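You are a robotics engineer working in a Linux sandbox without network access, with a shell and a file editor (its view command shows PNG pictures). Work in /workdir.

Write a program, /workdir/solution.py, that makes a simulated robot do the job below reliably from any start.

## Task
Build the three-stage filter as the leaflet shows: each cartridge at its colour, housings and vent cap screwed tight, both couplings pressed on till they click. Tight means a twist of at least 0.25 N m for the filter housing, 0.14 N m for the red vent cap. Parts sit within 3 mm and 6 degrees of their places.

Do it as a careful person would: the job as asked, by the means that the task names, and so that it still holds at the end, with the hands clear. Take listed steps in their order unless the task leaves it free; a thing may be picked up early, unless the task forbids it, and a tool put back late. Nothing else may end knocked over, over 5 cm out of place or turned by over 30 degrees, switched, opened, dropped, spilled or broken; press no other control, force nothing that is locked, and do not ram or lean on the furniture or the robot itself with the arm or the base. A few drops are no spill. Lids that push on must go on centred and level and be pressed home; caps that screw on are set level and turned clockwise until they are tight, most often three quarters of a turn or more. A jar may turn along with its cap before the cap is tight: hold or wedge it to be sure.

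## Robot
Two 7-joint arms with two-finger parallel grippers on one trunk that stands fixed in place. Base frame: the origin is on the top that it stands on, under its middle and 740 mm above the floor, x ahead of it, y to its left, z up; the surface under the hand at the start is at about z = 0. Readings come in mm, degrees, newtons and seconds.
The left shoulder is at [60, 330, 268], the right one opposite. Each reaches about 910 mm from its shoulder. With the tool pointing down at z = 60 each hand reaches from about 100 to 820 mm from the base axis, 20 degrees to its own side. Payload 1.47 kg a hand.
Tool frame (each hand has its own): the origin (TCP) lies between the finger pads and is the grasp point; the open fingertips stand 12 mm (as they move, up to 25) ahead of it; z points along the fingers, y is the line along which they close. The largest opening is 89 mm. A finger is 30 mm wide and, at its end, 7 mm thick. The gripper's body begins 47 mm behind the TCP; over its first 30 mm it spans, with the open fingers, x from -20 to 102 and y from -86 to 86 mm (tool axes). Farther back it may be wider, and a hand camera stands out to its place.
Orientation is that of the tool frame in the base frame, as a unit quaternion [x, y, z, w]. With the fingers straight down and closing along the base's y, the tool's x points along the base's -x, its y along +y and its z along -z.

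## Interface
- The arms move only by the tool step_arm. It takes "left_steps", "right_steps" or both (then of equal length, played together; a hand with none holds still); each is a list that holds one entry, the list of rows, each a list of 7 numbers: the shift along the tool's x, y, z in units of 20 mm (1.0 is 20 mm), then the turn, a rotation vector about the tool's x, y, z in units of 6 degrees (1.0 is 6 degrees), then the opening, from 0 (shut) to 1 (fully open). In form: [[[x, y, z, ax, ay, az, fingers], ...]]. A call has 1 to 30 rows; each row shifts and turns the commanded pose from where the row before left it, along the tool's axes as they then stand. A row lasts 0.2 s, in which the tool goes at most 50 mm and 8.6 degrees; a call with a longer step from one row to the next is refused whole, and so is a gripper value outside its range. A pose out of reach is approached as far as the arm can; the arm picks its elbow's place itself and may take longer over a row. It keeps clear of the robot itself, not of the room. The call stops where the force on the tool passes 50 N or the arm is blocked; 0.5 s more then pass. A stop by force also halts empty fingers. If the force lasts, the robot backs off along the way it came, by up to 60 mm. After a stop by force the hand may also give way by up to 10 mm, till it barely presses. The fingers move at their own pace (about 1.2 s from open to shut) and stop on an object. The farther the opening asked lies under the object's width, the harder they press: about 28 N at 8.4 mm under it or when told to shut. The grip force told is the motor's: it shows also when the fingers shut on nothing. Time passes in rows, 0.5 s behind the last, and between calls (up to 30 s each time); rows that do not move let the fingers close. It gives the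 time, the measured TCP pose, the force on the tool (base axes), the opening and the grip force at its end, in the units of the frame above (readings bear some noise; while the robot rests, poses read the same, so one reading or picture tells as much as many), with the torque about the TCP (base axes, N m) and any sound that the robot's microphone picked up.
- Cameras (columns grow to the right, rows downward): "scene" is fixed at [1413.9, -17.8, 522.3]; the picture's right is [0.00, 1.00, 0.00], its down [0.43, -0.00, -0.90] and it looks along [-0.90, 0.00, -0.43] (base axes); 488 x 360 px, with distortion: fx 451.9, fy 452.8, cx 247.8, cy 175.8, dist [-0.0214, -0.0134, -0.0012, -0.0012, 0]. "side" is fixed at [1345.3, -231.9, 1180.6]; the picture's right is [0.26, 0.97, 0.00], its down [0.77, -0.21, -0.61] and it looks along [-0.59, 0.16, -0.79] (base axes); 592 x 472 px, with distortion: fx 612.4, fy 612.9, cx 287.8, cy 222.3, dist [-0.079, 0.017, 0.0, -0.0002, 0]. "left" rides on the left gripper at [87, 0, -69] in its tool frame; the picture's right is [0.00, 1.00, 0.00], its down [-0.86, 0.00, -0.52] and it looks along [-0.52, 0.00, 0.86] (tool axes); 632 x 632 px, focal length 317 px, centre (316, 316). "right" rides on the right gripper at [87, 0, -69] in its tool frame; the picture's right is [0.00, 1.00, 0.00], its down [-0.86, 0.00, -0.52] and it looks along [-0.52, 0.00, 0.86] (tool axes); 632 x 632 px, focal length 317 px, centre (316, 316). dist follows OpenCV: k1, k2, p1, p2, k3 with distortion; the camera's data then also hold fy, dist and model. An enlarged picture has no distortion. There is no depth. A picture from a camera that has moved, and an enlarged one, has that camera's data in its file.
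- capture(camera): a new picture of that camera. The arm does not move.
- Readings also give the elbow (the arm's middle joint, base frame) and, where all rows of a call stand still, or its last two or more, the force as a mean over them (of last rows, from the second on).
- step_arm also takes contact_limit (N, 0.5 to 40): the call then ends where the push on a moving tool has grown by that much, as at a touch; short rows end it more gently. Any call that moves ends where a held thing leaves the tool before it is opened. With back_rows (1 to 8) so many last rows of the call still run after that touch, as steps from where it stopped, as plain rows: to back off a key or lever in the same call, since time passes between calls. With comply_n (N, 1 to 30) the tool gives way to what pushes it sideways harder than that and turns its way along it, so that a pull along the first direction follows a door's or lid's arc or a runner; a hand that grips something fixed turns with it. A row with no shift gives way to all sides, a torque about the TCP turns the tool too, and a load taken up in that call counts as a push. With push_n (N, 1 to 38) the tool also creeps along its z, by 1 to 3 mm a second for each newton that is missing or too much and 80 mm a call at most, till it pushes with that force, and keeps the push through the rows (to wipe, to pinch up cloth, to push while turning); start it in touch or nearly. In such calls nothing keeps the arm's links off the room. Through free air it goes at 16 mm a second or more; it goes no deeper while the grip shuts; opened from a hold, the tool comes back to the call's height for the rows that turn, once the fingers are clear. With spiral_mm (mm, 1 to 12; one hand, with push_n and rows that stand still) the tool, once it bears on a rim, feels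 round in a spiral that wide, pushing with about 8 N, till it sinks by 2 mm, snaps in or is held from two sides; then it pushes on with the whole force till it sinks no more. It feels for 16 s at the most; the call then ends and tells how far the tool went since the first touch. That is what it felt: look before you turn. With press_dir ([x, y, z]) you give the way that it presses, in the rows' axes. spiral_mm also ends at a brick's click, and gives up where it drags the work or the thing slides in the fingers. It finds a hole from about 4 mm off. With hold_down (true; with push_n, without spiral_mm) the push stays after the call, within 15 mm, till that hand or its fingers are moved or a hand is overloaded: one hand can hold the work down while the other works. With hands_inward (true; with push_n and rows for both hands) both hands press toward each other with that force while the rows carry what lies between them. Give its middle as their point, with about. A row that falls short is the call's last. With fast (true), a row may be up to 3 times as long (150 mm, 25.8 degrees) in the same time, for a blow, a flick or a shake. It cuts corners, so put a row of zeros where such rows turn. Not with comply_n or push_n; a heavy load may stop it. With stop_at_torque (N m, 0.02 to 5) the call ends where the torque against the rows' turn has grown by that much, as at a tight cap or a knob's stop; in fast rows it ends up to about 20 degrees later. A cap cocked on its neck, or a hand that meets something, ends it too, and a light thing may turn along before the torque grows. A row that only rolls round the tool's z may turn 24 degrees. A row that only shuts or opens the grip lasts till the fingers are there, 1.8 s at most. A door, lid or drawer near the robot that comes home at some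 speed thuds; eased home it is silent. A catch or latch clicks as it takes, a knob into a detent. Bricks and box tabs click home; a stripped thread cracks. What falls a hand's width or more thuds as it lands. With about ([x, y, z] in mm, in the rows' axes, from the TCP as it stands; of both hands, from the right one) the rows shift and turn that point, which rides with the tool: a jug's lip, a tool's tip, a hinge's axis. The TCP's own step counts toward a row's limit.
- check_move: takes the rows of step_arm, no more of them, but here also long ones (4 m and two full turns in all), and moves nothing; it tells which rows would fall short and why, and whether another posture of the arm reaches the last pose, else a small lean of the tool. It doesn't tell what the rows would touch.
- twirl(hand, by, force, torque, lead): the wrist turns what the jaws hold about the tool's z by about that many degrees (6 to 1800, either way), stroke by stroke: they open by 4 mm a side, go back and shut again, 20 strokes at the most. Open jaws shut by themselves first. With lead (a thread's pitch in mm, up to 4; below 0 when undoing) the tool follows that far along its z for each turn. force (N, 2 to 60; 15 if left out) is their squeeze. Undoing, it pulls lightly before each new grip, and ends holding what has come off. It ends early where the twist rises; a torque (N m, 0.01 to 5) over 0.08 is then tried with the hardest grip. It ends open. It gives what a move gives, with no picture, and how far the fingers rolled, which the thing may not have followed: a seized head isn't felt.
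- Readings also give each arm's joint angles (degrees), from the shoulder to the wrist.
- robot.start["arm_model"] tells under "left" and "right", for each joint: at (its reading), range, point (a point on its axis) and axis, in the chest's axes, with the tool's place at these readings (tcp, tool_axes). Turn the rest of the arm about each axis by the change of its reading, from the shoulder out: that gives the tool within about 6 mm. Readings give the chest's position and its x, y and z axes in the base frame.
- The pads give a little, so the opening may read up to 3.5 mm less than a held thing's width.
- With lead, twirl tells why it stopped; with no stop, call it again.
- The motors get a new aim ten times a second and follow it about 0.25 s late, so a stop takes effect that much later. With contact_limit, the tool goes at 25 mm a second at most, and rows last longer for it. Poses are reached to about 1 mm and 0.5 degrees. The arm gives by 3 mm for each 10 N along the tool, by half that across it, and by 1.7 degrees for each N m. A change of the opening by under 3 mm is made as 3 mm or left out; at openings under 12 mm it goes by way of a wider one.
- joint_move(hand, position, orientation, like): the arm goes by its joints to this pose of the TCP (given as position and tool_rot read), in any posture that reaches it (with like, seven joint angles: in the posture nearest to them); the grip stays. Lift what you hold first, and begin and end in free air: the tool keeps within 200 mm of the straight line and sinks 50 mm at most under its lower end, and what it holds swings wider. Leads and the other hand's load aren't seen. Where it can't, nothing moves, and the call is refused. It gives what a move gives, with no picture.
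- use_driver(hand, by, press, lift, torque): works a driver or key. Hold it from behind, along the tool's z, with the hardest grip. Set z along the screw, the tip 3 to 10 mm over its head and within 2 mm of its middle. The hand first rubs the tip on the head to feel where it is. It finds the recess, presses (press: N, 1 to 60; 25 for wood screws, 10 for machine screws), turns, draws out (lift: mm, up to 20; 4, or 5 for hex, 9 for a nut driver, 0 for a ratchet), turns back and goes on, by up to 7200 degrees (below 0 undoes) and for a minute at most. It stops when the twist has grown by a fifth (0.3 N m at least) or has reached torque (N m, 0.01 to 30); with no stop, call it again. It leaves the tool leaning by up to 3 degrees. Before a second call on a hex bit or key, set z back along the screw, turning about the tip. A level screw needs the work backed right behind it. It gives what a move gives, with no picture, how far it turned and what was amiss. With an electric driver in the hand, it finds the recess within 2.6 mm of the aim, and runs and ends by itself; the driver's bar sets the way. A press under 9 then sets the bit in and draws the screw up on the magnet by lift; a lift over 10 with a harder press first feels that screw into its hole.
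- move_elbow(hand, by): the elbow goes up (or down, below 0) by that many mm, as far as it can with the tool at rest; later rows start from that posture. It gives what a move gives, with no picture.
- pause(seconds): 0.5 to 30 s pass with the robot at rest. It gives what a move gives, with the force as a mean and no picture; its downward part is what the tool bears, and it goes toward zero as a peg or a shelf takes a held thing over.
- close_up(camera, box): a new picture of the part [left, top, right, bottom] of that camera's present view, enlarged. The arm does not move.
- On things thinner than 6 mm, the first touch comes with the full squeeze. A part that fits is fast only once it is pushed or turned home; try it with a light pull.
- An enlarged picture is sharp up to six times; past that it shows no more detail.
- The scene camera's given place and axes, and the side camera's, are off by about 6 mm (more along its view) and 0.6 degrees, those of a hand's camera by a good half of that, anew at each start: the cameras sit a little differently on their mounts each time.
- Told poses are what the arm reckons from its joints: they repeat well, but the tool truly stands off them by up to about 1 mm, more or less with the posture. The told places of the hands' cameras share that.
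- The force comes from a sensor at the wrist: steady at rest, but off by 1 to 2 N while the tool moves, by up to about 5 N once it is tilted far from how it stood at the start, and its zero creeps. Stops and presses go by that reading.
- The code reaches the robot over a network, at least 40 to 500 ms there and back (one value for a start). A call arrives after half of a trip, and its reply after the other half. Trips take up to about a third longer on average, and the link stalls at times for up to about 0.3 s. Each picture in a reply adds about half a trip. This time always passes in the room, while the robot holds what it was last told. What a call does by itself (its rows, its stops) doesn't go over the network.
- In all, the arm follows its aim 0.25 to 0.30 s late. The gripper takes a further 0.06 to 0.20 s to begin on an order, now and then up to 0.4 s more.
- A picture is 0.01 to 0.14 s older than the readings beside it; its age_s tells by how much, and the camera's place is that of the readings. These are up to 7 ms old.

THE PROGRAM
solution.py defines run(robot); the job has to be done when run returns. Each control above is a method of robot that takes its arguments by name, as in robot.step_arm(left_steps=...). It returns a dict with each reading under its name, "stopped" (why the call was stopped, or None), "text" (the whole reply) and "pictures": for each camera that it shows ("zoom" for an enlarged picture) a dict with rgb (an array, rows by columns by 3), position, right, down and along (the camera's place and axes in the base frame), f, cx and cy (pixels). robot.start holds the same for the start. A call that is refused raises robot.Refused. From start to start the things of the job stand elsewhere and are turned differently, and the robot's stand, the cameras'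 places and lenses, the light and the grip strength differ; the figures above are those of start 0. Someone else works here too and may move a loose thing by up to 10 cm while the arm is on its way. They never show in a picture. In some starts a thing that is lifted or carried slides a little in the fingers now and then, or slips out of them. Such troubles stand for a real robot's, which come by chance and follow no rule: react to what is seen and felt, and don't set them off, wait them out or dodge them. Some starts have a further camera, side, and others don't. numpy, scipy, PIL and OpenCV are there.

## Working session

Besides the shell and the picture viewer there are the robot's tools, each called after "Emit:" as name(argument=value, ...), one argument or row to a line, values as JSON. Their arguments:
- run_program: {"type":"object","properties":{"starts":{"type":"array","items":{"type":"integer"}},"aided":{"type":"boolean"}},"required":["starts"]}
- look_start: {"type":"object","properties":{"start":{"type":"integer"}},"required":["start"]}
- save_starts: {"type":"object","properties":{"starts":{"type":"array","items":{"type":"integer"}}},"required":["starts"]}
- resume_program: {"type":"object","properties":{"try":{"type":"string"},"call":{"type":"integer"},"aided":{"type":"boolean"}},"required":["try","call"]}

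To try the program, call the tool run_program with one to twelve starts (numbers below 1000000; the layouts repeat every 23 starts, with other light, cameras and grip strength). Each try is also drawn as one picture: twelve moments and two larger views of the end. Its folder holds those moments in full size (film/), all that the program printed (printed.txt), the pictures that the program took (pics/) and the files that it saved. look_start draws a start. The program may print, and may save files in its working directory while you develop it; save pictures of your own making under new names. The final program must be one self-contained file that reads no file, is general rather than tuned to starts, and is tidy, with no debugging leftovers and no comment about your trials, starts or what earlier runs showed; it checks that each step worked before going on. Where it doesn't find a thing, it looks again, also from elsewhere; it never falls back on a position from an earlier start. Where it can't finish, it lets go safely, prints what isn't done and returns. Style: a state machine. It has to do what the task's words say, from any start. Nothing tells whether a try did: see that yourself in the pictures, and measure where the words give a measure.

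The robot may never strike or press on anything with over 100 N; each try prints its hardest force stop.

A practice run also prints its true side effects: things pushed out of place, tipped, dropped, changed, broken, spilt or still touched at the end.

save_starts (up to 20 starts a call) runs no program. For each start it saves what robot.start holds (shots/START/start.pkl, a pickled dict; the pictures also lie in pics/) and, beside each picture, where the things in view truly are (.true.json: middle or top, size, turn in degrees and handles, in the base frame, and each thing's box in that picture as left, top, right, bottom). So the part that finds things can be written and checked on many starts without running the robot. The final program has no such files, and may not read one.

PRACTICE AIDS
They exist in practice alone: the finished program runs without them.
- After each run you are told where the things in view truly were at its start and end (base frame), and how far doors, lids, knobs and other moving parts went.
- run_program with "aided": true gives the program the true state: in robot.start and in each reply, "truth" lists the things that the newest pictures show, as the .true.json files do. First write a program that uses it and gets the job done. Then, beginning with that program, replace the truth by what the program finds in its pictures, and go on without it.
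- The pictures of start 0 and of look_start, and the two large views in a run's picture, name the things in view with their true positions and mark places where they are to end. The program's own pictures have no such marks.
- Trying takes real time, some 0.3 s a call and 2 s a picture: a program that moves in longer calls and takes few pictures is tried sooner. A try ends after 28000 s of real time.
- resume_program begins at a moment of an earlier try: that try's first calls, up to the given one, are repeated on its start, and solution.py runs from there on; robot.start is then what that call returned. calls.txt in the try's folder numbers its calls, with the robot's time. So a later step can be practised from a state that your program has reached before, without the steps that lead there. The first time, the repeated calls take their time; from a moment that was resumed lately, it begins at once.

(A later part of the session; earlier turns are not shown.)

```bash
cd /workdir && ls && wc -l src/* && cat src/d_vision.py src/f_scene.py
```

```text
pics
runs
shots
solution.py
src
start0
tmp
   192 src/a_geometry.py
   170 src/b_robot.py
   275 src/c_arm.py
   258 src/d_vision.py
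   179 src/e_things.py
   119 src/f_scene.py
   319 src/g_plan.py
   559 src/h_job.py
  2071 total
# ---------------------------------------------------------------- seeing

LENS = np.array([87.0, 0.0, -69.0])
FAR = 10000.0
# A bias is what an arm's readings are off by: its camera's shift and turn, then the arm's own shift.
LIKELY_BIAS = np.array([3, 3, 3, 0.4, 0.4, 0.4, 1, 1, 1])


def hand_solids(tool, opening):
    """The parts of a hand that hide things from its camera."""
    y, tip = opening / 2, fingertip(opening)
    solids = [box(tool, [-30, -70, -150], [30, 70, -44])]
    for low, high in (([-17, y + 1, tip - 40], [17, y + 9, tip + 1]),
                      ([-10, y + 6, tip - 50], [10, y + 22, tip - 5]),
                      ([-17, y, -90], [17, 92, tip - 38])):
        solids.append(box(tool, low, high))
        solids.append(box(tool, [low[0], -high[1], low[2]], [high[0], -low[1], high[2]]))
    return solids


class View:
    """A picture from a hand's camera. All views of one arm share its bias."""

    def __init__(self, picture, bias, screens):
        axes = np.array([picture["right"], picture["down"], picture["along"]], float).T
        self.told = Pose(np.array(picture["position"], float), Rotation.from_matrix(axes).as_matrix())
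        self.bias, self.focal = bias, picture["f"]
        self.centre = np.array([picture["cx"], picture["cy"]]) - 0.5
        self.size = np.array(picture["rgb"].shape[1::-1])
        self.screens, self.shadows, self.maps = screens, {}, {}
        self.hide_behind([])
        logs = np.log(cv2.GaussianBlur(picture["rgb"].astype(np.float32), (0, 0), 0.8) + 8)
        red, green, blue = np.moveaxis(logs, -1, 0)
        self.tones = np.stack([red - green, blue - green, (red + green + blue) / 3])
        plain = (np.hypot(*self.tones[:2]) < 0.2) & (green > 4.2)
        if plain.mean() > 0.03:
            self.tones -= np.median(self.tones[:, plain], axis=1)[:, None, None]

    def camera(self, change=0.0):
        bias = self.bias + change
        return self.told.shifted(bias[6:]).then(Pose(bias[:3], turn(bias[3:6])))

    def hide_behind(self, solids):
        """From now on, what lies behind these solids or the robot counts as not seen."""
        rows, columns = np.indices(self.size[::-1] // 4 + 1) * 4 + 1.5
        rays = np.stack([columns - self.centre[0], rows - self.centre[1], 0 * rows + self.focal], -1)
        camera = self.camera()
        rays = rays / self.focal @ camera.axes.T
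        self.shadows = {solid: self.shadows[solid] if solid in self.shadows
                        else np.float16(np.minimum(solid.ray_lengths(camera.at, rays), FAR))
                        for solid in self.screens + solids}
        self.depths = np.float32(np.min([np.full(rays.shape[:2], FAR, np.float16), *self.shadows.values()], 0))
        self.maps.clear()

    def project(self, points, camera=None):
        """Pixels and depths of points."""
        local = (camera or self.camera()).local(points)
        depth = np.maximum(local[..., 2], 1.0)
        return local[..., :2] * (self.focal / depth)[..., None] + self.centre, depth

    def sees(self, pixels, depth):
        inside = ((pixels > 2) & (pixels < self.size - 3)).all(-1) & (depth > 1)
        return inside & (depth < self.read(self.depths, pixels / 4 - 0.4))

    @staticmethod
    def read(image, pixels):
        index = np.clip(pixels + 0.5, 0, np.array(image.shape[::-1]) - 1).astype(int)
        return image[index[..., 1], index[..., 0]]

    def map(self, colour):
        """How much each pixel has of a colour: about 0 on the table, 1 on that colour."""
        if colour not in self.maps:
            self.maps[colour] = np.float32(COLOURS[colour](*self.tones))
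        return self.maps[colour]


def share(values):
    return np.clip(values, 0, 1)


def spread_out(values):
    return cv2.dilate(np.float32(values), np.ones((7, 7)))


def closed_up(values):
    return cv2.morphologyEx(np.float32(values), cv2.MORPH_CLOSE, np.ones((7, 7)))


COLOURS = {
    "red": lambda r, b, tone: share((r + b) / 0.6),
    "blue": lambda r, b, tone: share((b - r) / 0.7),
    "green": lambda r, b, tone: share(np.minimum(-r, -b) / 0.22),
    "brass": lambda r, b, tone: share((-b - np.abs(r)) / 0.5),
    "orange": lambda r, b, tone: share(np.minimum(r, -b) / 0.4),
    "wood": lambda r, b, tone: share(np.minimum(r / 0.2, -b / 0.3)),
    "cream": lambda r, b, tone: (np.clip((r - b) / 0.15, -0.7, 1.4) * share((tone + 0.8) / 0.3)
                                 * (1 - spread_out(share((r - b - 0.45) / 0.2)))),
    "cool": lambda r, b, tone: (np.clip((b - r) / 0.13, -3, 3)
                                * (1 - spread_out(share((np.hypot(r, b) - 0.3) / 0.1)))),
    "light": lambda r, b, tone: np.clip(tone, -0.5, 0.8) / 0.35,
    "paper": lambda r, b, tone: closed_up(np.clip(tone, -0.5, 0.8) / 0.35),
    "dark": lambda r, b, tone: np.clip(-tone, -0.2, 1.5) / 0.6,
    "inlet": lambda r, b, tone: spread_out(share((b - r) / 0.7)) * spread_out(share((-b - np.abs(r)) / 0.5)),
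}


class Band:
    """A coloured stretch of a round body. At a closed end, the end face has that colour too.
    It shows to an eye whose angle to the axis lies between the slants."""

    def __init__(self, colour, low, high, radius, closed=(True, True), offset=(0, 0), slants=(0, 180)):
        self.colour, self.ends, self.radius = colour, (low, high), radius
        self.closed, self.offset, self.slants = closed, np.array([*offset, 0.0]), slants

    def outline(self, eye, count):
        """Points of the outline as seen from eyes, the way along it at each, and the way out."""
        eye = eye - self.offset
        middle = np.arctan2(eye[:, 1], eye[:, 0])[:, None]
        limb = np.arccos(np.minimum(self.radius / length(eye[:, :2]), 1))[:, None]
        steps = (np.arange(count) + 0.5) / count
        pieces = []
        for z, sign, closed in zip(self.ends, (-1, 1), self.closed):
            behind = (closed & (sign * (eye[:, 2] - z) > 0))[:, None]
            span = np.where(behind, 2 * np.pi - 2 * limb, 2 * limb)
            out = heading(np.degrees(middle + np.where(behind, limb, -limb) + span * steps))
            along = np.cross(UP, out) * (self.radius * span / count)[..., None]
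            pieces.append((self.radius * out + z * UP, along, np.where(behind[..., None], out, sign * UP)))
        height = self.ends[1] - self.ends[0]
        steps = steps[::2] + 0.5 / count if height < self.radius else steps
        for sign in (-1, 1):
            out = heading(np.degrees(middle + sign * limb + 0 * steps))
            points = self.radius * out + (self.ends[0] + height * steps)[:, None] * UP
            pieces.append((points, 0 * out + UP * height / len(steps) * (limb > 0)[..., None], out))
        points, along, out = (np.concatenate(piece, 1) for piece in zip(*pieces))
        slant = np.degrees(np.arctan2(length(eye[:, :2]), eye[:, 2] - self.ends[0]))[:, None, None]
        return points + self.offset, along * (self.slants[0] <= slant) * (slant <= self.slants[1]), out


class Face:
    """A coloured flat polygon that shows from one side."""

    def __init__(self, colour, corners, side):
        self.colour, self.corners, self.side = colour, np.array(corners, float), np.array(side, float)

    def outline(self, eye, count):
        edges = np.roll(self.corners, -1, 0) - self.corners
        counts = np.ceil(1.5 * count * length(edges) / length(edges).max()).astype(int)
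        middle = self.corners.mean(0)
        points = np.vstack([corner + edge * ((np.arange(n) + 0.5) / n)[:, None]
                            for corner, edge, n in zip(self.corners, edges, counts)])
        shown = ((eye - middle) @ self.side > 0)[:, None, None]
        along = np.repeat(edges / counts[:, None], counts, 0) * shown
        return points + 0 * along, along, points - middle + 0 * along


def trace(figure, at, axes, view, count):
    """A figure's outline in a view, for several poses: its points in the thing's frame, their
    pixels, outward normals, pixels to a mm, the length each stands for, and which ones show."""
    camera = view.camera()
    eye = np.einsum("nji,nj->ni", axes, camera.at - at)
    local, along, out = figure.outline(eye, count)
    normal = np.cross(along, unit(local - eye[:, None]))
    extent = length(normal)
    normal = unit(normal) * np.sign((normal * out).sum(-1))[..., None]
    back = np.swapaxes(axes, 1, 2)
    points = at[:, None] + local @ back
    pixels, depth = view.project(points, camera)
    outward = view.project(points + normal @ back, camera)[0] - pixels
    return local, pixels, unit(outward), length(outward), extent, view.sees(pixels, depth) & (extent > 0)


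def evidence(figures, at, axes, views, margin, count=4):
    """For several poses, how clearly the pictures show the figures' outlines: 0 to 1."""
    total, weight = np.zeros(len(at)), np.zeros(len(at))
    for view in views:
        found, shown, whole = 0.0, 0.0, 1e-6
        for figure in figures:
            _, pixels, normals, scale, extent, seen = trace(figure, at, axes, view, count)
            step = normals * np.maximum(margin * scale, 1.5)[..., None]
            image = view.map(figure.colour)
            contrast = np.clip(view.read(image, pixels - step) - view.read(image, pixels + step), -0.3, 1)
            found += (contrast * extent * seen).sum(1)
            shown += (extent * seen).sum(1)
            whole += extent.sum(1)
        total += found / whole
        weight += shown / whole
    return total / (weight + 0.15 * np.sqrt(len(views)))


def unevenness(view, face, radius):
    """How much a round face's colour varies in a view, apart from a steady shading."""
    spots = grid(*[np.linspace(-radius, radius, 17)] * 2, [0.0])
    pixels, depth = view.project(face.place(spots))
    seen = view.sees(pixels, depth) & (length(spots) < radius)
    tones = np.array([view.read(tone, pixels[seen]) for tone in view.tones]).T
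    plane = spots[seen] + UP
    return np.sqrt(((tones - plane @ np.linalg.lstsq(plane, tones, rcond=None)[0]) ** 2).sum() / max(seen.sum(), 1))


def find_edges(figure, pose, view, reach):
    """Outline points (thing's frame), with normal, nearest colour edge and pixel noise of each."""
    local, pixels, normals, scale, extent, seen = (
        v[0] for v in trace(figure, pose.at[None], pose.axes[None], view, 16))
    stride = np.maximum(reach * scale / 12, 0.45)
    offsets = np.arange(-16, 17)
    probes = np.float32(pixels[:, None] + (stride[:, None] * offsets)[..., None] * normals[:, None])
    profiles = cv2.remap(view.map(figure.colour), probes[..., 0], probes[..., 1], cv2.INTER_LINEAR,
                         borderMode=cv2.BORDER_REPLICATE)
    drop = -5.0 * gaussian_filter1d(profiles, 2.0, axis=1, order=1)
    best = (np.minimum(drop, 1.5) * np.exp(-(offsets / 18) ** 2))[:, 3:-3].argmax(1) + 3
    before, peak, after = (drop[np.arange(len(best)), best + k] for k in (-1, 0, 1))
    place = offsets[best] + np.clip(0.5 * (before - after) / (before - 2 * peak + after - 1e-9), -0.5, 0.5)
    good = seen & (peak > 0.2) & (peak >= np.maximum(before, after))
    noise = 2 * stride * np.sqrt(np.maximum(1, 12 * stride / np.maximum(extent * scale, 1e-3)))
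    edges = pixels + (place * stride)[:, None] * normals
    return local[good], normals[good], edges[good], noise[good], 2 * stride[good]


def adjust(figures, pose, views, freedom, reaches, biases=()):
    """Shifts and turns a pose until the figures' outlines lie on the pictures' edges.

    Each row of freedom is a likely error of the pose: a shift and a turn, in base axes.
    The given biases are corrected along with it, and the outlines may swell or shrink a little."""
    freedom, count = np.array(freedom, float), len(freedom)
    values = np.concatenate([np.zeros(count + 1), *(bias / LIKELY_BIAS for bias in biases)])

    def moved(values):
        change = values[:count] @ freedom
        return Pose(pose.at + change[:3], turn(change[3:]) @ pose.axes)

    def biases_in(values):
        return values[count + 1:].reshape(-1, len(LIKELY_BIAS)) * LIKELY_BIAS

    def misfits(values):
        now, tried = moved(values), biases_in(values)
        errors = []
        for view, (local, normals, edges, noise, tolerance) in zip(views, samples):
            change = sum(new - bias for new, bias in zip(tried, biases) if bias is view.bias)
            pixels, depth = view.project(now.place(local), view.camera(change))
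            miss = ((pixels - edges) * normals).sum(1) + 0.3 * values[count] * view.focal / depth
            errors.append(np.sign(miss) * np.sqrt(np.log1p((miss / tolerance) ** 2)) * tolerance / noise)
        return np.concatenate(errors + [values])

    for reach in reaches:
        samples = [[np.concatenate(v) for v in zip(*(find_edges(f, moved(values), view, reach) for f in figures))]
                   for view in views]
        values = least_squares(misfits, values, max_nfev=10).x
        for bias, new in zip(biases, biases_in(values)):
            bias[:] = new
    return moved(values)


def freedom(shift=0.0, lift=0.0, lean=0.0, spin=0.0):
    """Likely errors of a pose, for adjust."""
    rows = np.diag([shift, shift, lift, lean, lean, spin])
    return rows[rows.any(1)]


# ---------------------------------------------------------------- the model of the table top

WORK_AREA = box(WORLD, [-200, -680, 0], [1000, 680, 0])
LEAST_SCORE = 0.2
# Margins, each with the share of their radius that the ample balls of an arm count with.
LEAFLET_MARGINS = [(6.0, 1.0), (0.0, 1.0), (0.0, 0.92), (0.0, 0.87), (0.0, 0.82)]


class Thing:
    """One thing on the table. Its pose is None while it isn't known."""

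    def __init__(self, kind, margin=(1.0, 1.0)):
        self.kind, self.margin = kind, margin
        self.seat, self.is_inspected, self.is_home = None, False, False
        self.put(None)

    def put(self, pose):
        self.pose = pose
        self.shape = [solid.moved(pose) for solid in self.kind.solids] if pose else []
        self.keep_off(self.margin)

    def keep_off(self, margin):
        self.margin, self.solids = margin, [solid.moved(WORLD, *margin) for solid in self.shape]


class Scene:
    def __init__(self):
        self.manifold, self.leaflet = Thing(MANIFOLD, (0.0, 1.0)), Thing(LEAFLET, LEAFLET_MARGINS[0])
        self.board = Thing(BOARD)
        kinds = [RING] * 3 + [HOUSING] * 3 + [*CARTRIDGES.values(), CAP, *COUPLINGS.values()]
        self.parts = [Thing(kind) for kind in kinds]
        self.things = [self.manifold, self.leaflet, self.board] + self.parts
        self.stray_kinds = {RING}

    def seat_pose(self, seat, height):
        return Pose(self.manifold.pose.place([*seat.spot, height]), np.eye(3))

    def peg_poses(self):
        """The poses of rings that lie flat round the board's pegs."""
        return [Pose(self.board.pose.place([*peg, PEG_TOP - 0.7]), np.eye(3)) for peg in PEGS if self.board.pose]

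    def is_flat_on_peg(self, ring):
        miss = min(length(ring.pose.at - peg.at) for peg in self.peg_poses())
        return miss < 10 and ring.pose.at[2] < PEG_TOP + 1 and angle(ring.pose.axes[:, 2], UP) < 9

    def rings_on_pegs(self):
        return [part for part in self.parts if part.kind is RING and self.is_flat_on_peg(part)]

    def missing(self):
        return [thing for thing in self.things if not thing.pose]

    def solids(self, *without):
        """The obstacles; among them is a fence against the room, which the cameras don't survey."""
        spots = np.array([thing.pose.at for thing in self.parts if thing.pose] + [np.zeros(3)])
        low, high = np.minimum(spots.min(0) + 150, [60, -330, 0]), np.maximum(spots.max(0) - 150, [0, 330, 0])
        fence = Outside(box(WORLD, [low[0], low[1], -500], [900, high[1], 800]), 345)
        return [TABLE, fence] + MAST + [s for t in self.things if t not in without for s in t.solids]

    def screen(self, views, *without):
        solids = [solid for thing in self.things if thing not in without for solid in thing.shape]
        for view in views:
            view.hide_behind(solids)

    def usual_poses(self, kind, views, area):
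        """Likely poses of a thing that rests as such things do."""
        if kind is MANIFOLD:
            return search(kind, turned_stances(np.arange(0, 360, 2.5)), views, area)
        if kind is LEAFLET:
            stances = turned_stances(bearing(self.manifold.pose.axes[:, 0]) + np.arange(-40, 41, 5))
            return search(kind, stances, views, box(self.manifold.pose, [-250, 110, 0], [250, 400, 0]), 30000)
        if kind is RING:
            return [adjust(kind.figures, pose, views, freedom(shift=4), [6, 3]) for pose in self.peg_poses()]
        stances = turned_stances(np.arange(0, 180, 5)) if kind is BOARD else resting_stances(kind)
        return search(kind, stances, views, area)

    def is_vacant(self, kind, pose):
        """Whether a thing at that pose would keep out of the known things."""
        others = MAST + PEDESTALS + [solid for thing in self.things for solid in thing.shape]
        core = 26 * heading(np.arange(0, 360, 45)) if kind is RING else [solid.pose.at for solid in kind.solids]
        return clearance(pose.place(core)[None], 0.0, others)[0] > (0 if kind is RING else 0.6 * kind.radius)

    def find(self, thing, views, area=WORK_AREA):
        """Searches the views for a thing, and puts it where it shows best."""
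        def best(poses, handicap, so_far):
            rated = [(score(kind, pose, views) - handicap, pose) for pose in poses if self.is_vacant(kind, pose)]
            return max([so_far, *rated], key=lambda entry: entry[0])

        kind = thing.kind
        thing.put(None)
        self.screen(views)
        found = best(self.usual_poses(kind, views, area), 0.0, (LEAST_SCORE, None))
        if kind in self.stray_kinds and found[0] < 0.5:
            found = best(search(kind, odd_stances(kind), views, area, lift=6, lean=12), 0.08, found)
        thing.put(found[1])

    def measure(self, thing, views, errors, reaches=(5, 2.5, 1.2), guesses=()):
        """Corrects a thing's pose, or the best of other guesses, by the views; tells whether they show it there."""
        self.screen(views, thing)
        poses = [adjust(thing.kind.figures, guess, views, errors, reaches) for guess in (thing.pose, *guesses)]
        pose = max(poses, key=lambda pose: score(thing.kind, pose, views))
        is_there = score(thing.kind, pose, views) > LEAST_SCORE
        if is_there:
            thing.put(pose)
        return is_there

    def measure_slide(self, part, view, slides):
        """Corrects a held part's pose, if the view plainly shows a slide, by the first kind that fits well."""
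        self.screen([view], part)
        poses = [part.pose] + [adjust(part.kind.figures, part.pose, [view], errors, reaches)
                               for errors in slides for reaches in ((4, 2, 1.2), (14, 8, 4, 2, 1.2))]
        scores = np.array([score(part.kind, pose, [view]) for pose in poses])
        if scores.max() > max(0.45, scores[0] + 0.15):
            part.put(poses[np.argmax(1.15 * scores + 0.02 > scores.max())])

    def find_missing(self, views):
        for thing in self.missing():
            self.find(thing, views)
```

```bash
cd /workdir && cat src/h_job.py
```

```text
# ---------------------------------------------------------------- the job

SURVEY = [((300, 190, 590), (90, 170, 0)), ((470, 230, 590), (450, 200, 0)),
          ((640, 230, 540), (800, 180, 0)), ((420, 500, 560), (430, 430, 0))]
UNKNOWN = box(WORLD, [230, -900, 0], [1200, 900, 290])
CLUTTER = box(WORLD, [-300, -900, 0], [1200, 900, 62])
MOST_SETBACKS = 8


class Job:
    """The state machine. Each state is a method that returns the next one."""

    def __init__(self, robot):
        readings = dict(robot.start)
        self.arms = [Arm(robot, side, readings) for side in ("left", "right")]
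        self.scene = Scene()
        self.planner = Planner(self.scene, self.arms)
        self.views, self.is_calibrated, self.board_leeway, self.setbacks = [], False, BOARD_SHIFT, 0
        self.part = self.seat = self.transfer = self.stop = self.in_hand = None

    def run(self):
        state = self.raise_arms
        while state:
            try:
                state = state()
            except Setback as setback:
                print(f"{state.__name__}: {setback}")
                needs_other_reach = isinstance(setback, Refusal) and self.setbacks < MOST_SETBACKS
                self.setbacks += 0.25 if needs_other_reach else 1
                if not needs_other_reach:
                    state = self.recover if self.setbacks < MOST_SETBACKS + 4 else self.finish
                elif state == self.fetch:
                    state = self.choose

    # ---- shared moves

    def obstacles(self):
        """What a travelling arm keeps away from: the things, and the layer in which they may have been moved."""
        layer = CLUTTER if self.scene.leaflet.pose else UNKNOWN
        return self.scene.solids(self.part if self.in_hand else None), [layer]

    def travel(self, arm, posture):
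        other = self.planner.other(arm)
        arm.travel(posture, *self.obstacles(), other.linkage.solids(other.joints))

    def fold(self, arm):
        """Draws an arm in, with its hand high and about straight ahead."""
        self.travel(arm, min(self.planner.folded(arm), key=lambda joints: abs(joints[0]), default=arm.joints))

    def start(self, reach, what):
        """Takes an arm to the first pose of a reach, with the other arm out of its way."""
        if not reach:
            raise Setback(f"no arm can {what}")
        self.arm = arm = reach.arm
        other = self.planner.other(arm)
        work = np.array(list(itertools.accumulate(
            reach.poses[1:], lambda joints, pose: arm.linkage.follow(joints, pose)[0], initial=reach.posture)))
        parking = self.planner.parking(other, np.linspace(arm.joints, reach.posture, 6), work)
        try:
            if parking is not None:
                if other.gaps(parking[None], hand_balls(FULL_OPENING), arm.linkage.solids(arm.joints))[0] < 10:
                    self.fold(arm)
                self.travel(other, parking)
            if arm.gaps(work, hand_balls(reach.opening), other.linkage.solids(other.joints)).min() < 0:
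                raise Refusal(f"the {other.side} arm is in the way")
            self.travel(arm, reach.posture)
            if not self.in_hand and abs(arm.opening - reach.opening) > 2:
                arm.jaws(reach.opening)
            if reach.poses[1:]:
                arm.try_out(reach.poses[1:])
        except Refusal:
            arm.refused.append(reach.poses[0])
            raise
        return arm

    def find_again(self, views, errors, guesses=()):
        """Corrects the part's pose; if it isn't there any more, it counts as missing."""
        if not self.scene.measure(self.part, views, errors, (8, 4, 2, 1.2), guesses):
            self.part.put(None)
            raise Setback(f"the {self.part.kind.name} is gone")

    def come_down(self, pose, gap=8.0):
        """Lowers the hand to a pose, feeling for what shouldn't be there."""
        arm = self.arm
        arm.go(Pose(pose.at + UP * (arm.aim.at[2] - pose.at[2]), pose.axes), 10.0)
        arm.settle(pose.shifted(UP * gap), 5.0, contact_limit=6)
        arm.go(pose, 2.0, contact_limit=6)

    def take(self, low, high):
        """Shuts the fingers on the part and lifts it."""
        arm, part = self.arm, self.part
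        arm.jaws(0)
        if not low < arm.opening < high:
            raise Setback(f"the fingers didn't get the {part.kind.name}")
        self.in_hand, part.seat, part.is_inspected = arm.pose.inverse().then(part.pose), None, False
        balls = part.kind.balls()
        arm.load = np.c_[self.in_hand.place(balls[:, :3]), balls[:, 3]]
        arm.rise(HOVER, 8.0)

    def measure_in_hand(self):
        """Corrects the held part's pose if it has slid or turned between the fingers."""
        arm, part = self.arm, self.part
        view = arm.look(arm.pose.place(self.in_hand.at), part.kind.height + 2 * part.kind.radius + 40)
        part.put(arm.pose.then(self.in_hand))
        to_base = np.kron(np.eye(2), arm.pose.axes.T)
        if part.kind is RING:
            self.scene.measure(part, [view], np.diag([2, 1.5, 2, 6, 6, 0.1]) @ to_base, (8, 4, 2, 1.2))
        else:
            along = [np.r_[5 * part.pose.axes[:, 2], 0, 0, 0]]
            in_plane = (np.diag([3, 0, 3, 0, 5, 0]) @ to_base)[::2]
            self.scene.measure_slide(part, view, [along, in_plane[:2], in_plane])
        self.in_hand = arm.pose.inverse().then(part.pose)

    def carrying_to(self, goal, in_hand):
        """The tool's pose, near its present one, that puts the axis of a pose in the hand on a goal's."""
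        now = self.arm.pose.then(in_hand)
        swing = turn_onto(now.axes[:, 2], goal.axes[:, 2])
        return self.arm.pose.turned(swing, now.at).shifted(goal.at - now.at)

    def let_go(self, opening, height):
        arm = self.arm
        self.part.put(arm.pose.then(self.in_hand))
        arm.jaws(opening)
        self.in_hand, arm.load = None, np.zeros((0, 4))
        arm.rise(height)

    # ---- states that get to know the scene

    def raise_arms(self):
        for arm in self.arms:
            arm.rise(max(330 - arm.pose.at[2], 0))
            out = level(arm.pose.at - arm.linkage.shoulder)
            arm.go(Pose(level(arm.linkage.shoulder) + unit(out) * min(length(out), 450) + UP * 420, arm.pose.axes))
        return self.survey

    def survey(self):
        self.views, solids = [], sum(self.obstacles(), [])
        for arm in self.arms:
            mirror = np.array([1, np.sign(arm.linkage.shoulder[1]), 1])
            for eye, target in SURVEY:
                options = [(0.0, [viewing(eye * mirror, target * mirror, -90)])]
                reach = self.planner.either_arm(options, hand_balls(FULL_OPENING), solids, FULL_OPENING, [arm])
                if reach:
                    self.views.append(self.start(reach, "survey the table").look())
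        scene = self.scene
        if not self.is_calibrated:
            scene.find(scene.manifold, self.views)
            if not scene.manifold.pose:
                raise Setback("the manifold isn't to be seen")
            self.fit_manifold(MANIFOLD.figures, [10, 6, 4])
        for thing in scene.things[1:]:
            if not thing.seat:
                thing.put(None)
                thing.is_inspected = False
        scene.find_missing(self.views)
        if not scene.leaflet.pose:
            raise Setback("the leaflet isn't to be seen")
        return self.look_further if self.is_calibrated else self.calibrate

    def fit_manifold(self, figures, reaches):
        """Corrects the manifold's pose and the arms' biases, so that all views agree."""
        manifold = self.scene.manifold
        self.scene.screen(self.views, manifold)
        manifold.put(adjust(figures, manifold.pose, self.views, freedom(shift=10, spin=2), reaches,
                            [arm.bias for arm in self.arms]))

    def calibrate(self):
        scene = self.scene
        for arm, spot in itertools.product(self.arms, NIPPLES.values()):
            target, views = scene.manifold.pose.place([*spot, 45]), []
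            for distance in (230, 170):
                reach = self.planner.viewpoint(target, distance, scene.manifold, views, [arm])
                if reach:
                    views.append(self.start(reach, "look at the manifold").look(target, 160))
            self.views += views
        self.fit_manifold(MANIFOLD.figures, [8, 5])
        self.fit_manifold(FITTINGS, [3, 2, 1.2, 0.8])
        self.is_calibrated = True
        for thing in scene.things[1:]:
            if thing.pose and not scene.measure(thing, self.views, freedom(shift=6, spin=3), (8, 4)):
                thing.put(None)
        scene.find_missing(self.views)
        return self.look_further

    def look_further(self):
        """Looks over the table from other places as long as a thing is missing."""
        known = np.array([thing.pose.at for thing in self.scene.things if thing.pose])
        low, high = known.min(0), known.max(0)
        for target in grid(np.linspace(low[0], high[0], 4), np.linspace(low[1], high[1], 3), [20.0]):
            if not self.scene.missing():
                break
            reach = self.planner.viewpoint(target, 380)
            if reach:
                self.views.append(self.start(reach, "look further").look())
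                self.scene.find_missing(self.views[-2:])
        if self.scene.missing():
            raise Setback("not found: " + ", ".join(thing.kind.name for thing in self.scene.missing()))
        self.views = []
        return self.choose

    def inspect(self):
        """Finds out from close by how the part rests."""
        part, scene, views = self.part, self.scene, []
        target = part.pose.at
        for _ in range(2):
            reach = self.planner.viewpoint(target, 240, part, views)
            views.append(self.start(reach, f"look at the {part.kind.name}").look(target, 300))
        scene.find(part, views, box(Pose(level(target), np.eye(3)), [-130, -130, 0], [130, 130, 0]))
        if not part.pose:
            raise Setback(f"the {part.kind.name} is gone")
        self.find_again(views, freedom(shift=3, spin=5))
        if part.kind is HOUSING or part.kind in CARTRIDGES.values():
            self.tell_ends_apart(views)
        part.is_inspected = True
        return self.choose

    def tell_ends_apart(self, views):
        """Turns round the pose of a part whose outline is alike at both ends, unless its upper end is the plain one."""
        part, kind = self.part, self.part.kind
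        if is_lying(part.pose):
            reach = self.planner.viewpoint(part.pose.at, 230, part, slant=42, axis=part.pose.axes[:, 2])
            views = views + [self.start(reach, f"look at the {kind.name}'s end").look(part.pose.at, 200)]
            self.scene.screen(views, part)
        side = np.sign(part.pose.local(views[-1].camera().at)[2])
        end = part.pose.backed(-side * kind.height / 2)
        if (unevenness(views[-1], end, 0.7 * kind.radius) > 0.08) == (side > 0):
            part.put(Pose(part.pose.at, part.pose.axes * [1, -1, -1]))
        self.find_again(views, freedom(shift=2, spin=3))

    # ---- states that build

    def open_seats(self):
        """The seats of the first step that isn't done."""
        done = [part.seat for part in self.scene.parts if part.is_home]
        steps = ([seat for seat in step if seat not in done] for step in ASSEMBLY)
        return next(filter(None, steps), [])

    def choose(self):
        seats, scene = self.open_seats(), self.scene
        if not seats or self.setbacks > MOST_SETBACKS:
            return self.withdraw
        if scene.missing() or not self.is_calibrated:
            return self.survey
        for self.part in scene.parts:
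            if self.part.seat and not self.part.is_home:
                return self.fasten
        pairs = [(part, seat) for seat in seats for part in scene.parts if part.kind is seat.kind and not part.seat]
        if seats[0].kind is RING:
            if self.board_leeway > 8 and any(self.planner.span(ring.pose.at) < 150 for ring in scene.rings_on_pegs()):
                return self.pull_board
            self.part, self.seat = min(pairs, key=lambda pair: scene.is_flat_on_peg(pair[0]))
            if scene.is_flat_on_peg(self.part):
                return self.tip_ring
            return self.fetch_ring if self.part.is_inspected else self.inspect
        for self.part, _ in pairs:
            if not self.part.is_inspected:
                return self.inspect
        plan = self.planner.past_leaflet(self.planner.next_transfer, pairs)
        if not plan:
            return self.roll_closer
        self.part, self.seat, self.transfer = plan
        return self.fetch

    def roll_closer(self):
        part = self.part
        part.is_inspected = False
        reach = is_lying(part.pose) and self.planner.past_leaflet(self.planner.rolling, part)
        arm = self.start(reach, f"reach the {part.kind.name}")
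        touch, end = reach.poses[-2:]
        self.come_down(touch.shifted(6 * UP))
        if arm.glide(touch.shifted(-5 * UP), 0.7, contact_limit=1.5):
            stroke = end.at - touch.at
            down = np.cross(stroke, np.cross(stroke, UP))
            arm.glide(arm.aim.shifted(stroke), 2.0, push_n=4, press_dir=(unit(down) @ touch.axes).tolist())
            part.put(part.pose.shifted(level(stroke) / 2))
            arm.aim = arm.pose
        # A brisk lift leaves the part no time to slip out from under the finger.
        arm.rise(50, 30.0)
        self.setbacks += 0.5
        return self.choose

    def fetch(self):
        part, hold, pick = self.part, self.transfer.hold, self.transfer.pick
        arm = self.start(pick, f"take the {part.kind.name}")
        planned = Pose(part.pose.at, pick.poses[-1].axes @ hold.tool.axes.T)
        part.put(planned)
        view = arm.look(planned.at, part.kind.height + 100)
        if not self.scene.measure(part, [view], freedom(shift=3, spin=5)) and self.setbacks < 2:
            raise Setback(f"the {part.kind.name} isn't where it was")
        self.come_down(part.pose.then(planned.inverse().then(pick.poses[-1])))
        self.take(hold.width - 5, hold.width + 3)
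        self.stop = self.transfer.stop
        return self.set_aside if self.stop else self.set_on_seat

    def hold_now(self):
        return Hold(self.in_hand.inverse(), self.arm.opening, 0)

    def set_aside(self):
        part, stop = self.part, self.stop
        reach = self.planner.place(self.arm, part, spins(stop), self.hold_now(), HOVER)
        arm = self.start(reach, f"put the {part.kind.name} down")
        self.measure_in_hand()
        tool = self.carrying_to(stop, self.in_hand)
        arm.go(tool.shifted(UP * 20), 8.0, contact_limit=5)
        arm.glide(tool.shifted(-5 * UP), 0.7, contact_limit=1.5)
        self.let_go(reach.opening + 4, HOVER)
        part.put(stop)
        return self.choose

    def set_on_seat(self):
        part, seat = self.part, self.seat
        reach = self.planner.mounting(self.arm, part, seat, self.hold_now())
        arm = self.start(reach, f"mount the {part.kind.name}")
        self.measure_in_hand()
        resting = self.carrying_to(self.scene.seat_pose(seat, seat.rests), self.in_hand)
        height = seat.meets - seat.rests
        arm.go(resting.shifted(UP * (height + 30)), 8.0)
        arm.settle(resting.shifted(UP * (height + 14)), 4.0, contact_limit=4)
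        zero, arm.has_clicked = arm.force, False
        for _ in range(3):
            arm.glide(Pose(level(arm.aim.at) + UP * (resting.at[2] - 5), resting.axes), 1.2, contact_limit=3)
            if arm.pose.at[2] > resting.at[2] + min(height / 3, 3):
                arm.feel_in(8)
            if arm.pose.at[2] < resting.at[2] + 10:
                break
            arm.rise(3, 3.0)
        else:
            raise Setback(f"the {part.kind.name} doesn't go onto its seat")
        arm.press(12 if part.kind in COUPLINGS.values() else 3, zero)
        arm.ease_off(zero)
        self.let_go(reach.opening, height + 40)
        part.seat = seat
        return self.check if arm.has_clicked else self.fasten

    def pull_board(self):
        """Makes room for the hand between the rings and an arm's pedestal."""
        self.part = board = self.scene.board
        rings, planned = self.scene.rings_on_pegs(), board.pose
        reach = self.planner.pulling(board, rings, self.board_leeway)
        arm = self.start(reach, "pull the board")
        self.find_again([arm.look()], freedom(shift=3, spin=1))
        grip, end = (board.pose.then(planned.inverse().then(pose)) for pose in reach.poses[-2:])
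        self.come_down(grip)
        arm.jaws(0)
        arm.rise(1.5)
        arm.glide(end.shifted(1.5 * UP), 2.0, contact_limit=6)
        shift = level(arm.pose.at - grip.at)
        self.board_leeway -= max(length(shift), 6)
        for thing in (board, *rings):
            thing.put(thing.pose.shifted(shift))
        arm.jaws(reach.opening)
        arm.rise(HOVER)
        return self.choose

    def tip_ring(self):
        ring = self.part
        reach = self.planner.tip(ring)
        arm = self.start(reach, "tip a ring up")
        planned = ring.pose.at
        self.find_again([arm.look(planned, 140)], freedom(shift=4))
        pinch, rolled, leaning = (pose.shifted(ring.pose.at - planned) for pose in reach.poses[-4:-1])
        self.come_down(pinch, 12.0)
        arm.jaws(52)
        arm.go(rolled, 2.5)
        arm.go(leaning, 2.0)
        arm.jaws(64)
        arm.rise(HOVER, 8.0)
        toward = unit(level(leaning.at - rolled.at))
        ring.put(Pose(ring.pose.at + 11 * toward, turn(np.cross(UP, toward), RING_LEAN)))
        return self.fetch_ring

    def fetch_ring(self):
        ring = self.part
        reach = self.planner.pick_ring(ring)
        arm = self.start(reach, "take the ring")
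        planned = reach.poses[-1]
        out = unit(level(planned.at - ring.pose.at))
        peg = min(self.scene.peg_poses(), key=lambda pose: length(pose.at - ring.pose.at))
        self.find_again([arm.look(ring.pose.at, 140)], freedom(shift=4, lift=0.7, lean=6), [peg])
        if self.scene.is_flat_on_peg(ring):
            raise Setback("the ring doesn't lean on its peg")
        wall = ring_wall(ring.pose, out)
        tool = Pose(level(wall) + UP * planned.at[2], planned.axes)
        self.come_down(tool, 14.0)
        for _ in range(2):
            arm.glide(Pose(wall + UP * (fingertip(12) - 7.5), tool.axes), 0.25, contact_limit=0.8)
            if arm.pose.at[2] < tool.at[2] - 2:
                break
        self.take(4, 16)
        return self.set_ring

    def set_ring(self):
        ring, seat, arm = self.part, self.seat, self.arm
        self.measure_in_hand()
        reach = self.planner.mounting_ring(arm, ring, seat, leaning_out(self.in_hand.inverse()))
        self.start(reach, "mount the ring")
        self.measure_in_hand()
        goal = self.scene.seat_pose(seat, BOSS_TOP + 2.5)
        tool = self.carrying_to(goal, leaning_out(self.in_hand.inverse()).inverse())
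        outward = unit(level(tool.at - goal.at))
        arm.go(tool.shifted(UP * 40), 8.0)
        arm.settle(tool.shifted(UP * 26), 4.0)
        for offset in (0.3, 1.1, 1.9):
            arm.go(Pose(level(tool.at) + offset * outward + UP * (arm.aim.at[2] + 2), tool.axes))
            arm.glide(tool.shifted(offset * outward - 4 * UP), 0.8, contact_limit=1.5)
            if arm.pose.at[2] < tool.at[2] + 5:
                break
        self.let_go(reach.opening, HOVER)
        ring.seat = seat
        return self.check

    def fasten(self):
        kind = self.part.kind
        if kind is RING:
            return self.press_ring
        if kind in (CAP, HOUSING):
            return self.screw_tight
        return self.press_coupling if kind in COUPLINGS.values() else self.check

    def press_ring(self):
        ring, seat = self.part, self.part.seat
        yaws = bearing(ring.pose.axes[:, 2]) + np.array([0, 180, 30, 210, -30, 150])
        reach = self.planner.over_seat(ring, seat.ends + 2, 50, 50, yaws=yaws)
        arm = self.start(reach, "press the ring down")
        tool = reach.poses[-1]
        self.come_down(tool.shifted(UP * 18))
        arm.glide(tool.shifted(-0.5 * UP), 1.0, contact_limit=12)
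        arm.rise(HOVER)
        return self.check

    def screw_tight(self):
        part, seat = self.part, self.part.seat
        width = 2 * part.kind.radius
        depth, squeeze, torque, lead = (13, 15, 0.2, 1) if part.kind is CAP else (22, 20, 0.4, 3)
        tips = seat.rests + part.kind.height / 2 - depth
        reach = self.planner.over_seat(part, tips, width, width + 14, [-25, -50, -75, -25, 25, 50, 75])
        arm = self.start(reach, f"screw the {part.kind.name} on")
        self.come_down(reach.poses[-8])
        for _ in range(6):
            reply = arm.call("twirl", hand=arm.side, by=360, force=squeeze, torque=torque, lead=lead)
            if reply["stopped"]:
                break
        arm.aim = arm.pose
        arm.jaws(width + 14)
        arm.rise(HOVER)
        if "rose to the torque" not in (reply["stopped"] or ""):
            raise Setback(f"the {part.kind.name} didn't get tight")
        return self.check

    def press_coupling(self):
        """Starts the coupling upright, held by its sleeve; then, held crosswise by its collar, presses it home."""
        part, seat = self.part, self.part.seat
        reach = self.planner.over_seat(part, seat.ends - 17, 25, 38, [30, 60, 90])
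        arm = self.start(reach, f"press the {part.kind.name} on")
        proud = np.clip(part.pose.at[2] - seat.ends, 3, seat.rests - seat.ends)
        by_sleeve = reach.poses[-4].shifted(UP * proud)
        self.come_down(by_sleeve)
        arm.has_clicked = False
        sunk = self.push(12)
        if not arm.has_clicked:
            by_collar = reach.poses[-1].shifted(UP * (proud - sunk + 18.5))
            arm.go(Pose(by_collar.at, by_sleeve.axes), 5.0)
            arm.settle(by_collar, 10.0)
            self.push(38)
        if arm.has_clicked:
            part.put(self.scene.seat_pose(seat, seat.ends))
            part.is_home, self.setbacks = True, 0
        arm.rise(HOVER)
        return self.choose if part.is_home else self.check

    def push(self, force):
        """Grips, pushes down until there is a click or that force, eases off and lets go. Returns the way made."""
        arm = self.arm
        zero, opening = arm.force, arm.asked
        arm.jaws(0)
        if arm.is_empty:
            raise Setback(f"the fingers didn't get the {self.part.kind.name}")
        sunk = arm.press(force, zero)
        arm.ease_off(zero)
        arm.jaws(opening)
        return sunk

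    def check(self):
        """Looks whether the part is home on its seat; in doubt, from a second side as well."""
        part, seat, views = self.part, self.part.seat, []
        home, resting = (self.scene.seat_pose(seat, height) for height in (seat.ends, seat.rests))
        errors = freedom(shift=1.5, lift=5, lean=10) if part.kind is RING else freedom(shift=0.3, lift=8, lean=0.5)
        while len(views) < 2 and not part.is_home:
            part.put(home)
            reach = self.planner.viewpoint(home.at, 200, part, views, slant=30 if part.kind is RING else 45)
            views.append(self.start(reach, f"look at the {part.kind.name}").look(home.at, part.kind.height + 100))
            is_there = self.scene.measure(part, views, errors, (6, 3, 2, 1.2), [resting])
            miss = part.pose.at - home.at
            part.is_home = is_there and max(miss[2], length(miss[:2])) < 2.2 and angle(part.pose.axes[:, 2], UP) < 5.5
        if not is_there:
            part.seat = None
            part.put(None)
            raise Setback(f"the {part.kind.name} isn't on its seat")
        self.setbacks = 0 if part.is_home else self.setbacks + 1
        if part.is_home:
            part.put(home)
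        return self.choose

    # ---- states that go on after a setback, or end the job

    def recover(self):
        """Gets the hand off whatever it met. A part that has slipped out is looked for anew."""
        arm, part = self.arm, self.part
        arm.aim, is_lost = arm.pose, self.in_hand and arm.is_empty
        if self.in_hand:
            part.put(arm.pose.then(self.in_hand))
        if part in self.scene.parts and not part.seat:
            part.is_inspected = False
            self.scene.stray_kinds.add(part.kind)
        if is_lost:
            self.in_hand, arm.load = None, np.zeros((0, 4))
            if length(level(part.pose.at - self.scene.seat_pose(self.seat, 0).at)) < 15:
                part.seat = self.seat
            else:
                part.put(None)
        if not self.in_hand and arm.asked < arm.opening + 2:
            arm.jaws(arm.opening + 10)
        arm.glide(arm.aim.shifted(UP * np.clip(240 - arm.pose.at[2], 20, HOVER)), 5.0, contact_limit=15)
        if not self.in_hand:
            return self.check if part and part.seat and not part.is_home else self.choose
        if self.setbacks > MOST_SETBACKS + 1:
            return self.let_down
        return self.set_ring if part.kind is RING else self.put_back

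    def put_back(self):
        for spot in self.planner.free_spots(self.part):
            for self.stop in self.planner.stops(self.arm, self.part, spot, self.hold_now()):
                return self.set_aside
        return self.let_down

    def let_down(self):
        """Sets down what the hand holds on whatever lies under it."""
        arm = self.arm
        arm.glide(arm.pose.shifted(-arm.pose.at[2] * UP), 1.5, contact_limit=2)
        self.let_go(arm.opening + 10, HOVER)
        return self.choose

    def withdraw(self):
        """Takes the hands clear of the work."""
        for arm in self.arms:
            self.fold(arm)
        return self.finish

    def finish(self):
        done = [part.seat for part in self.scene.parts if part.is_home]
        for seat in itertools.chain(*ASSEMBLY):
            if seat not in done:
                print(f"not done: the {seat.kind.name} at {seat.spot} on the manifold")
        return None


def run(robot):
    Job(robot).run()
```

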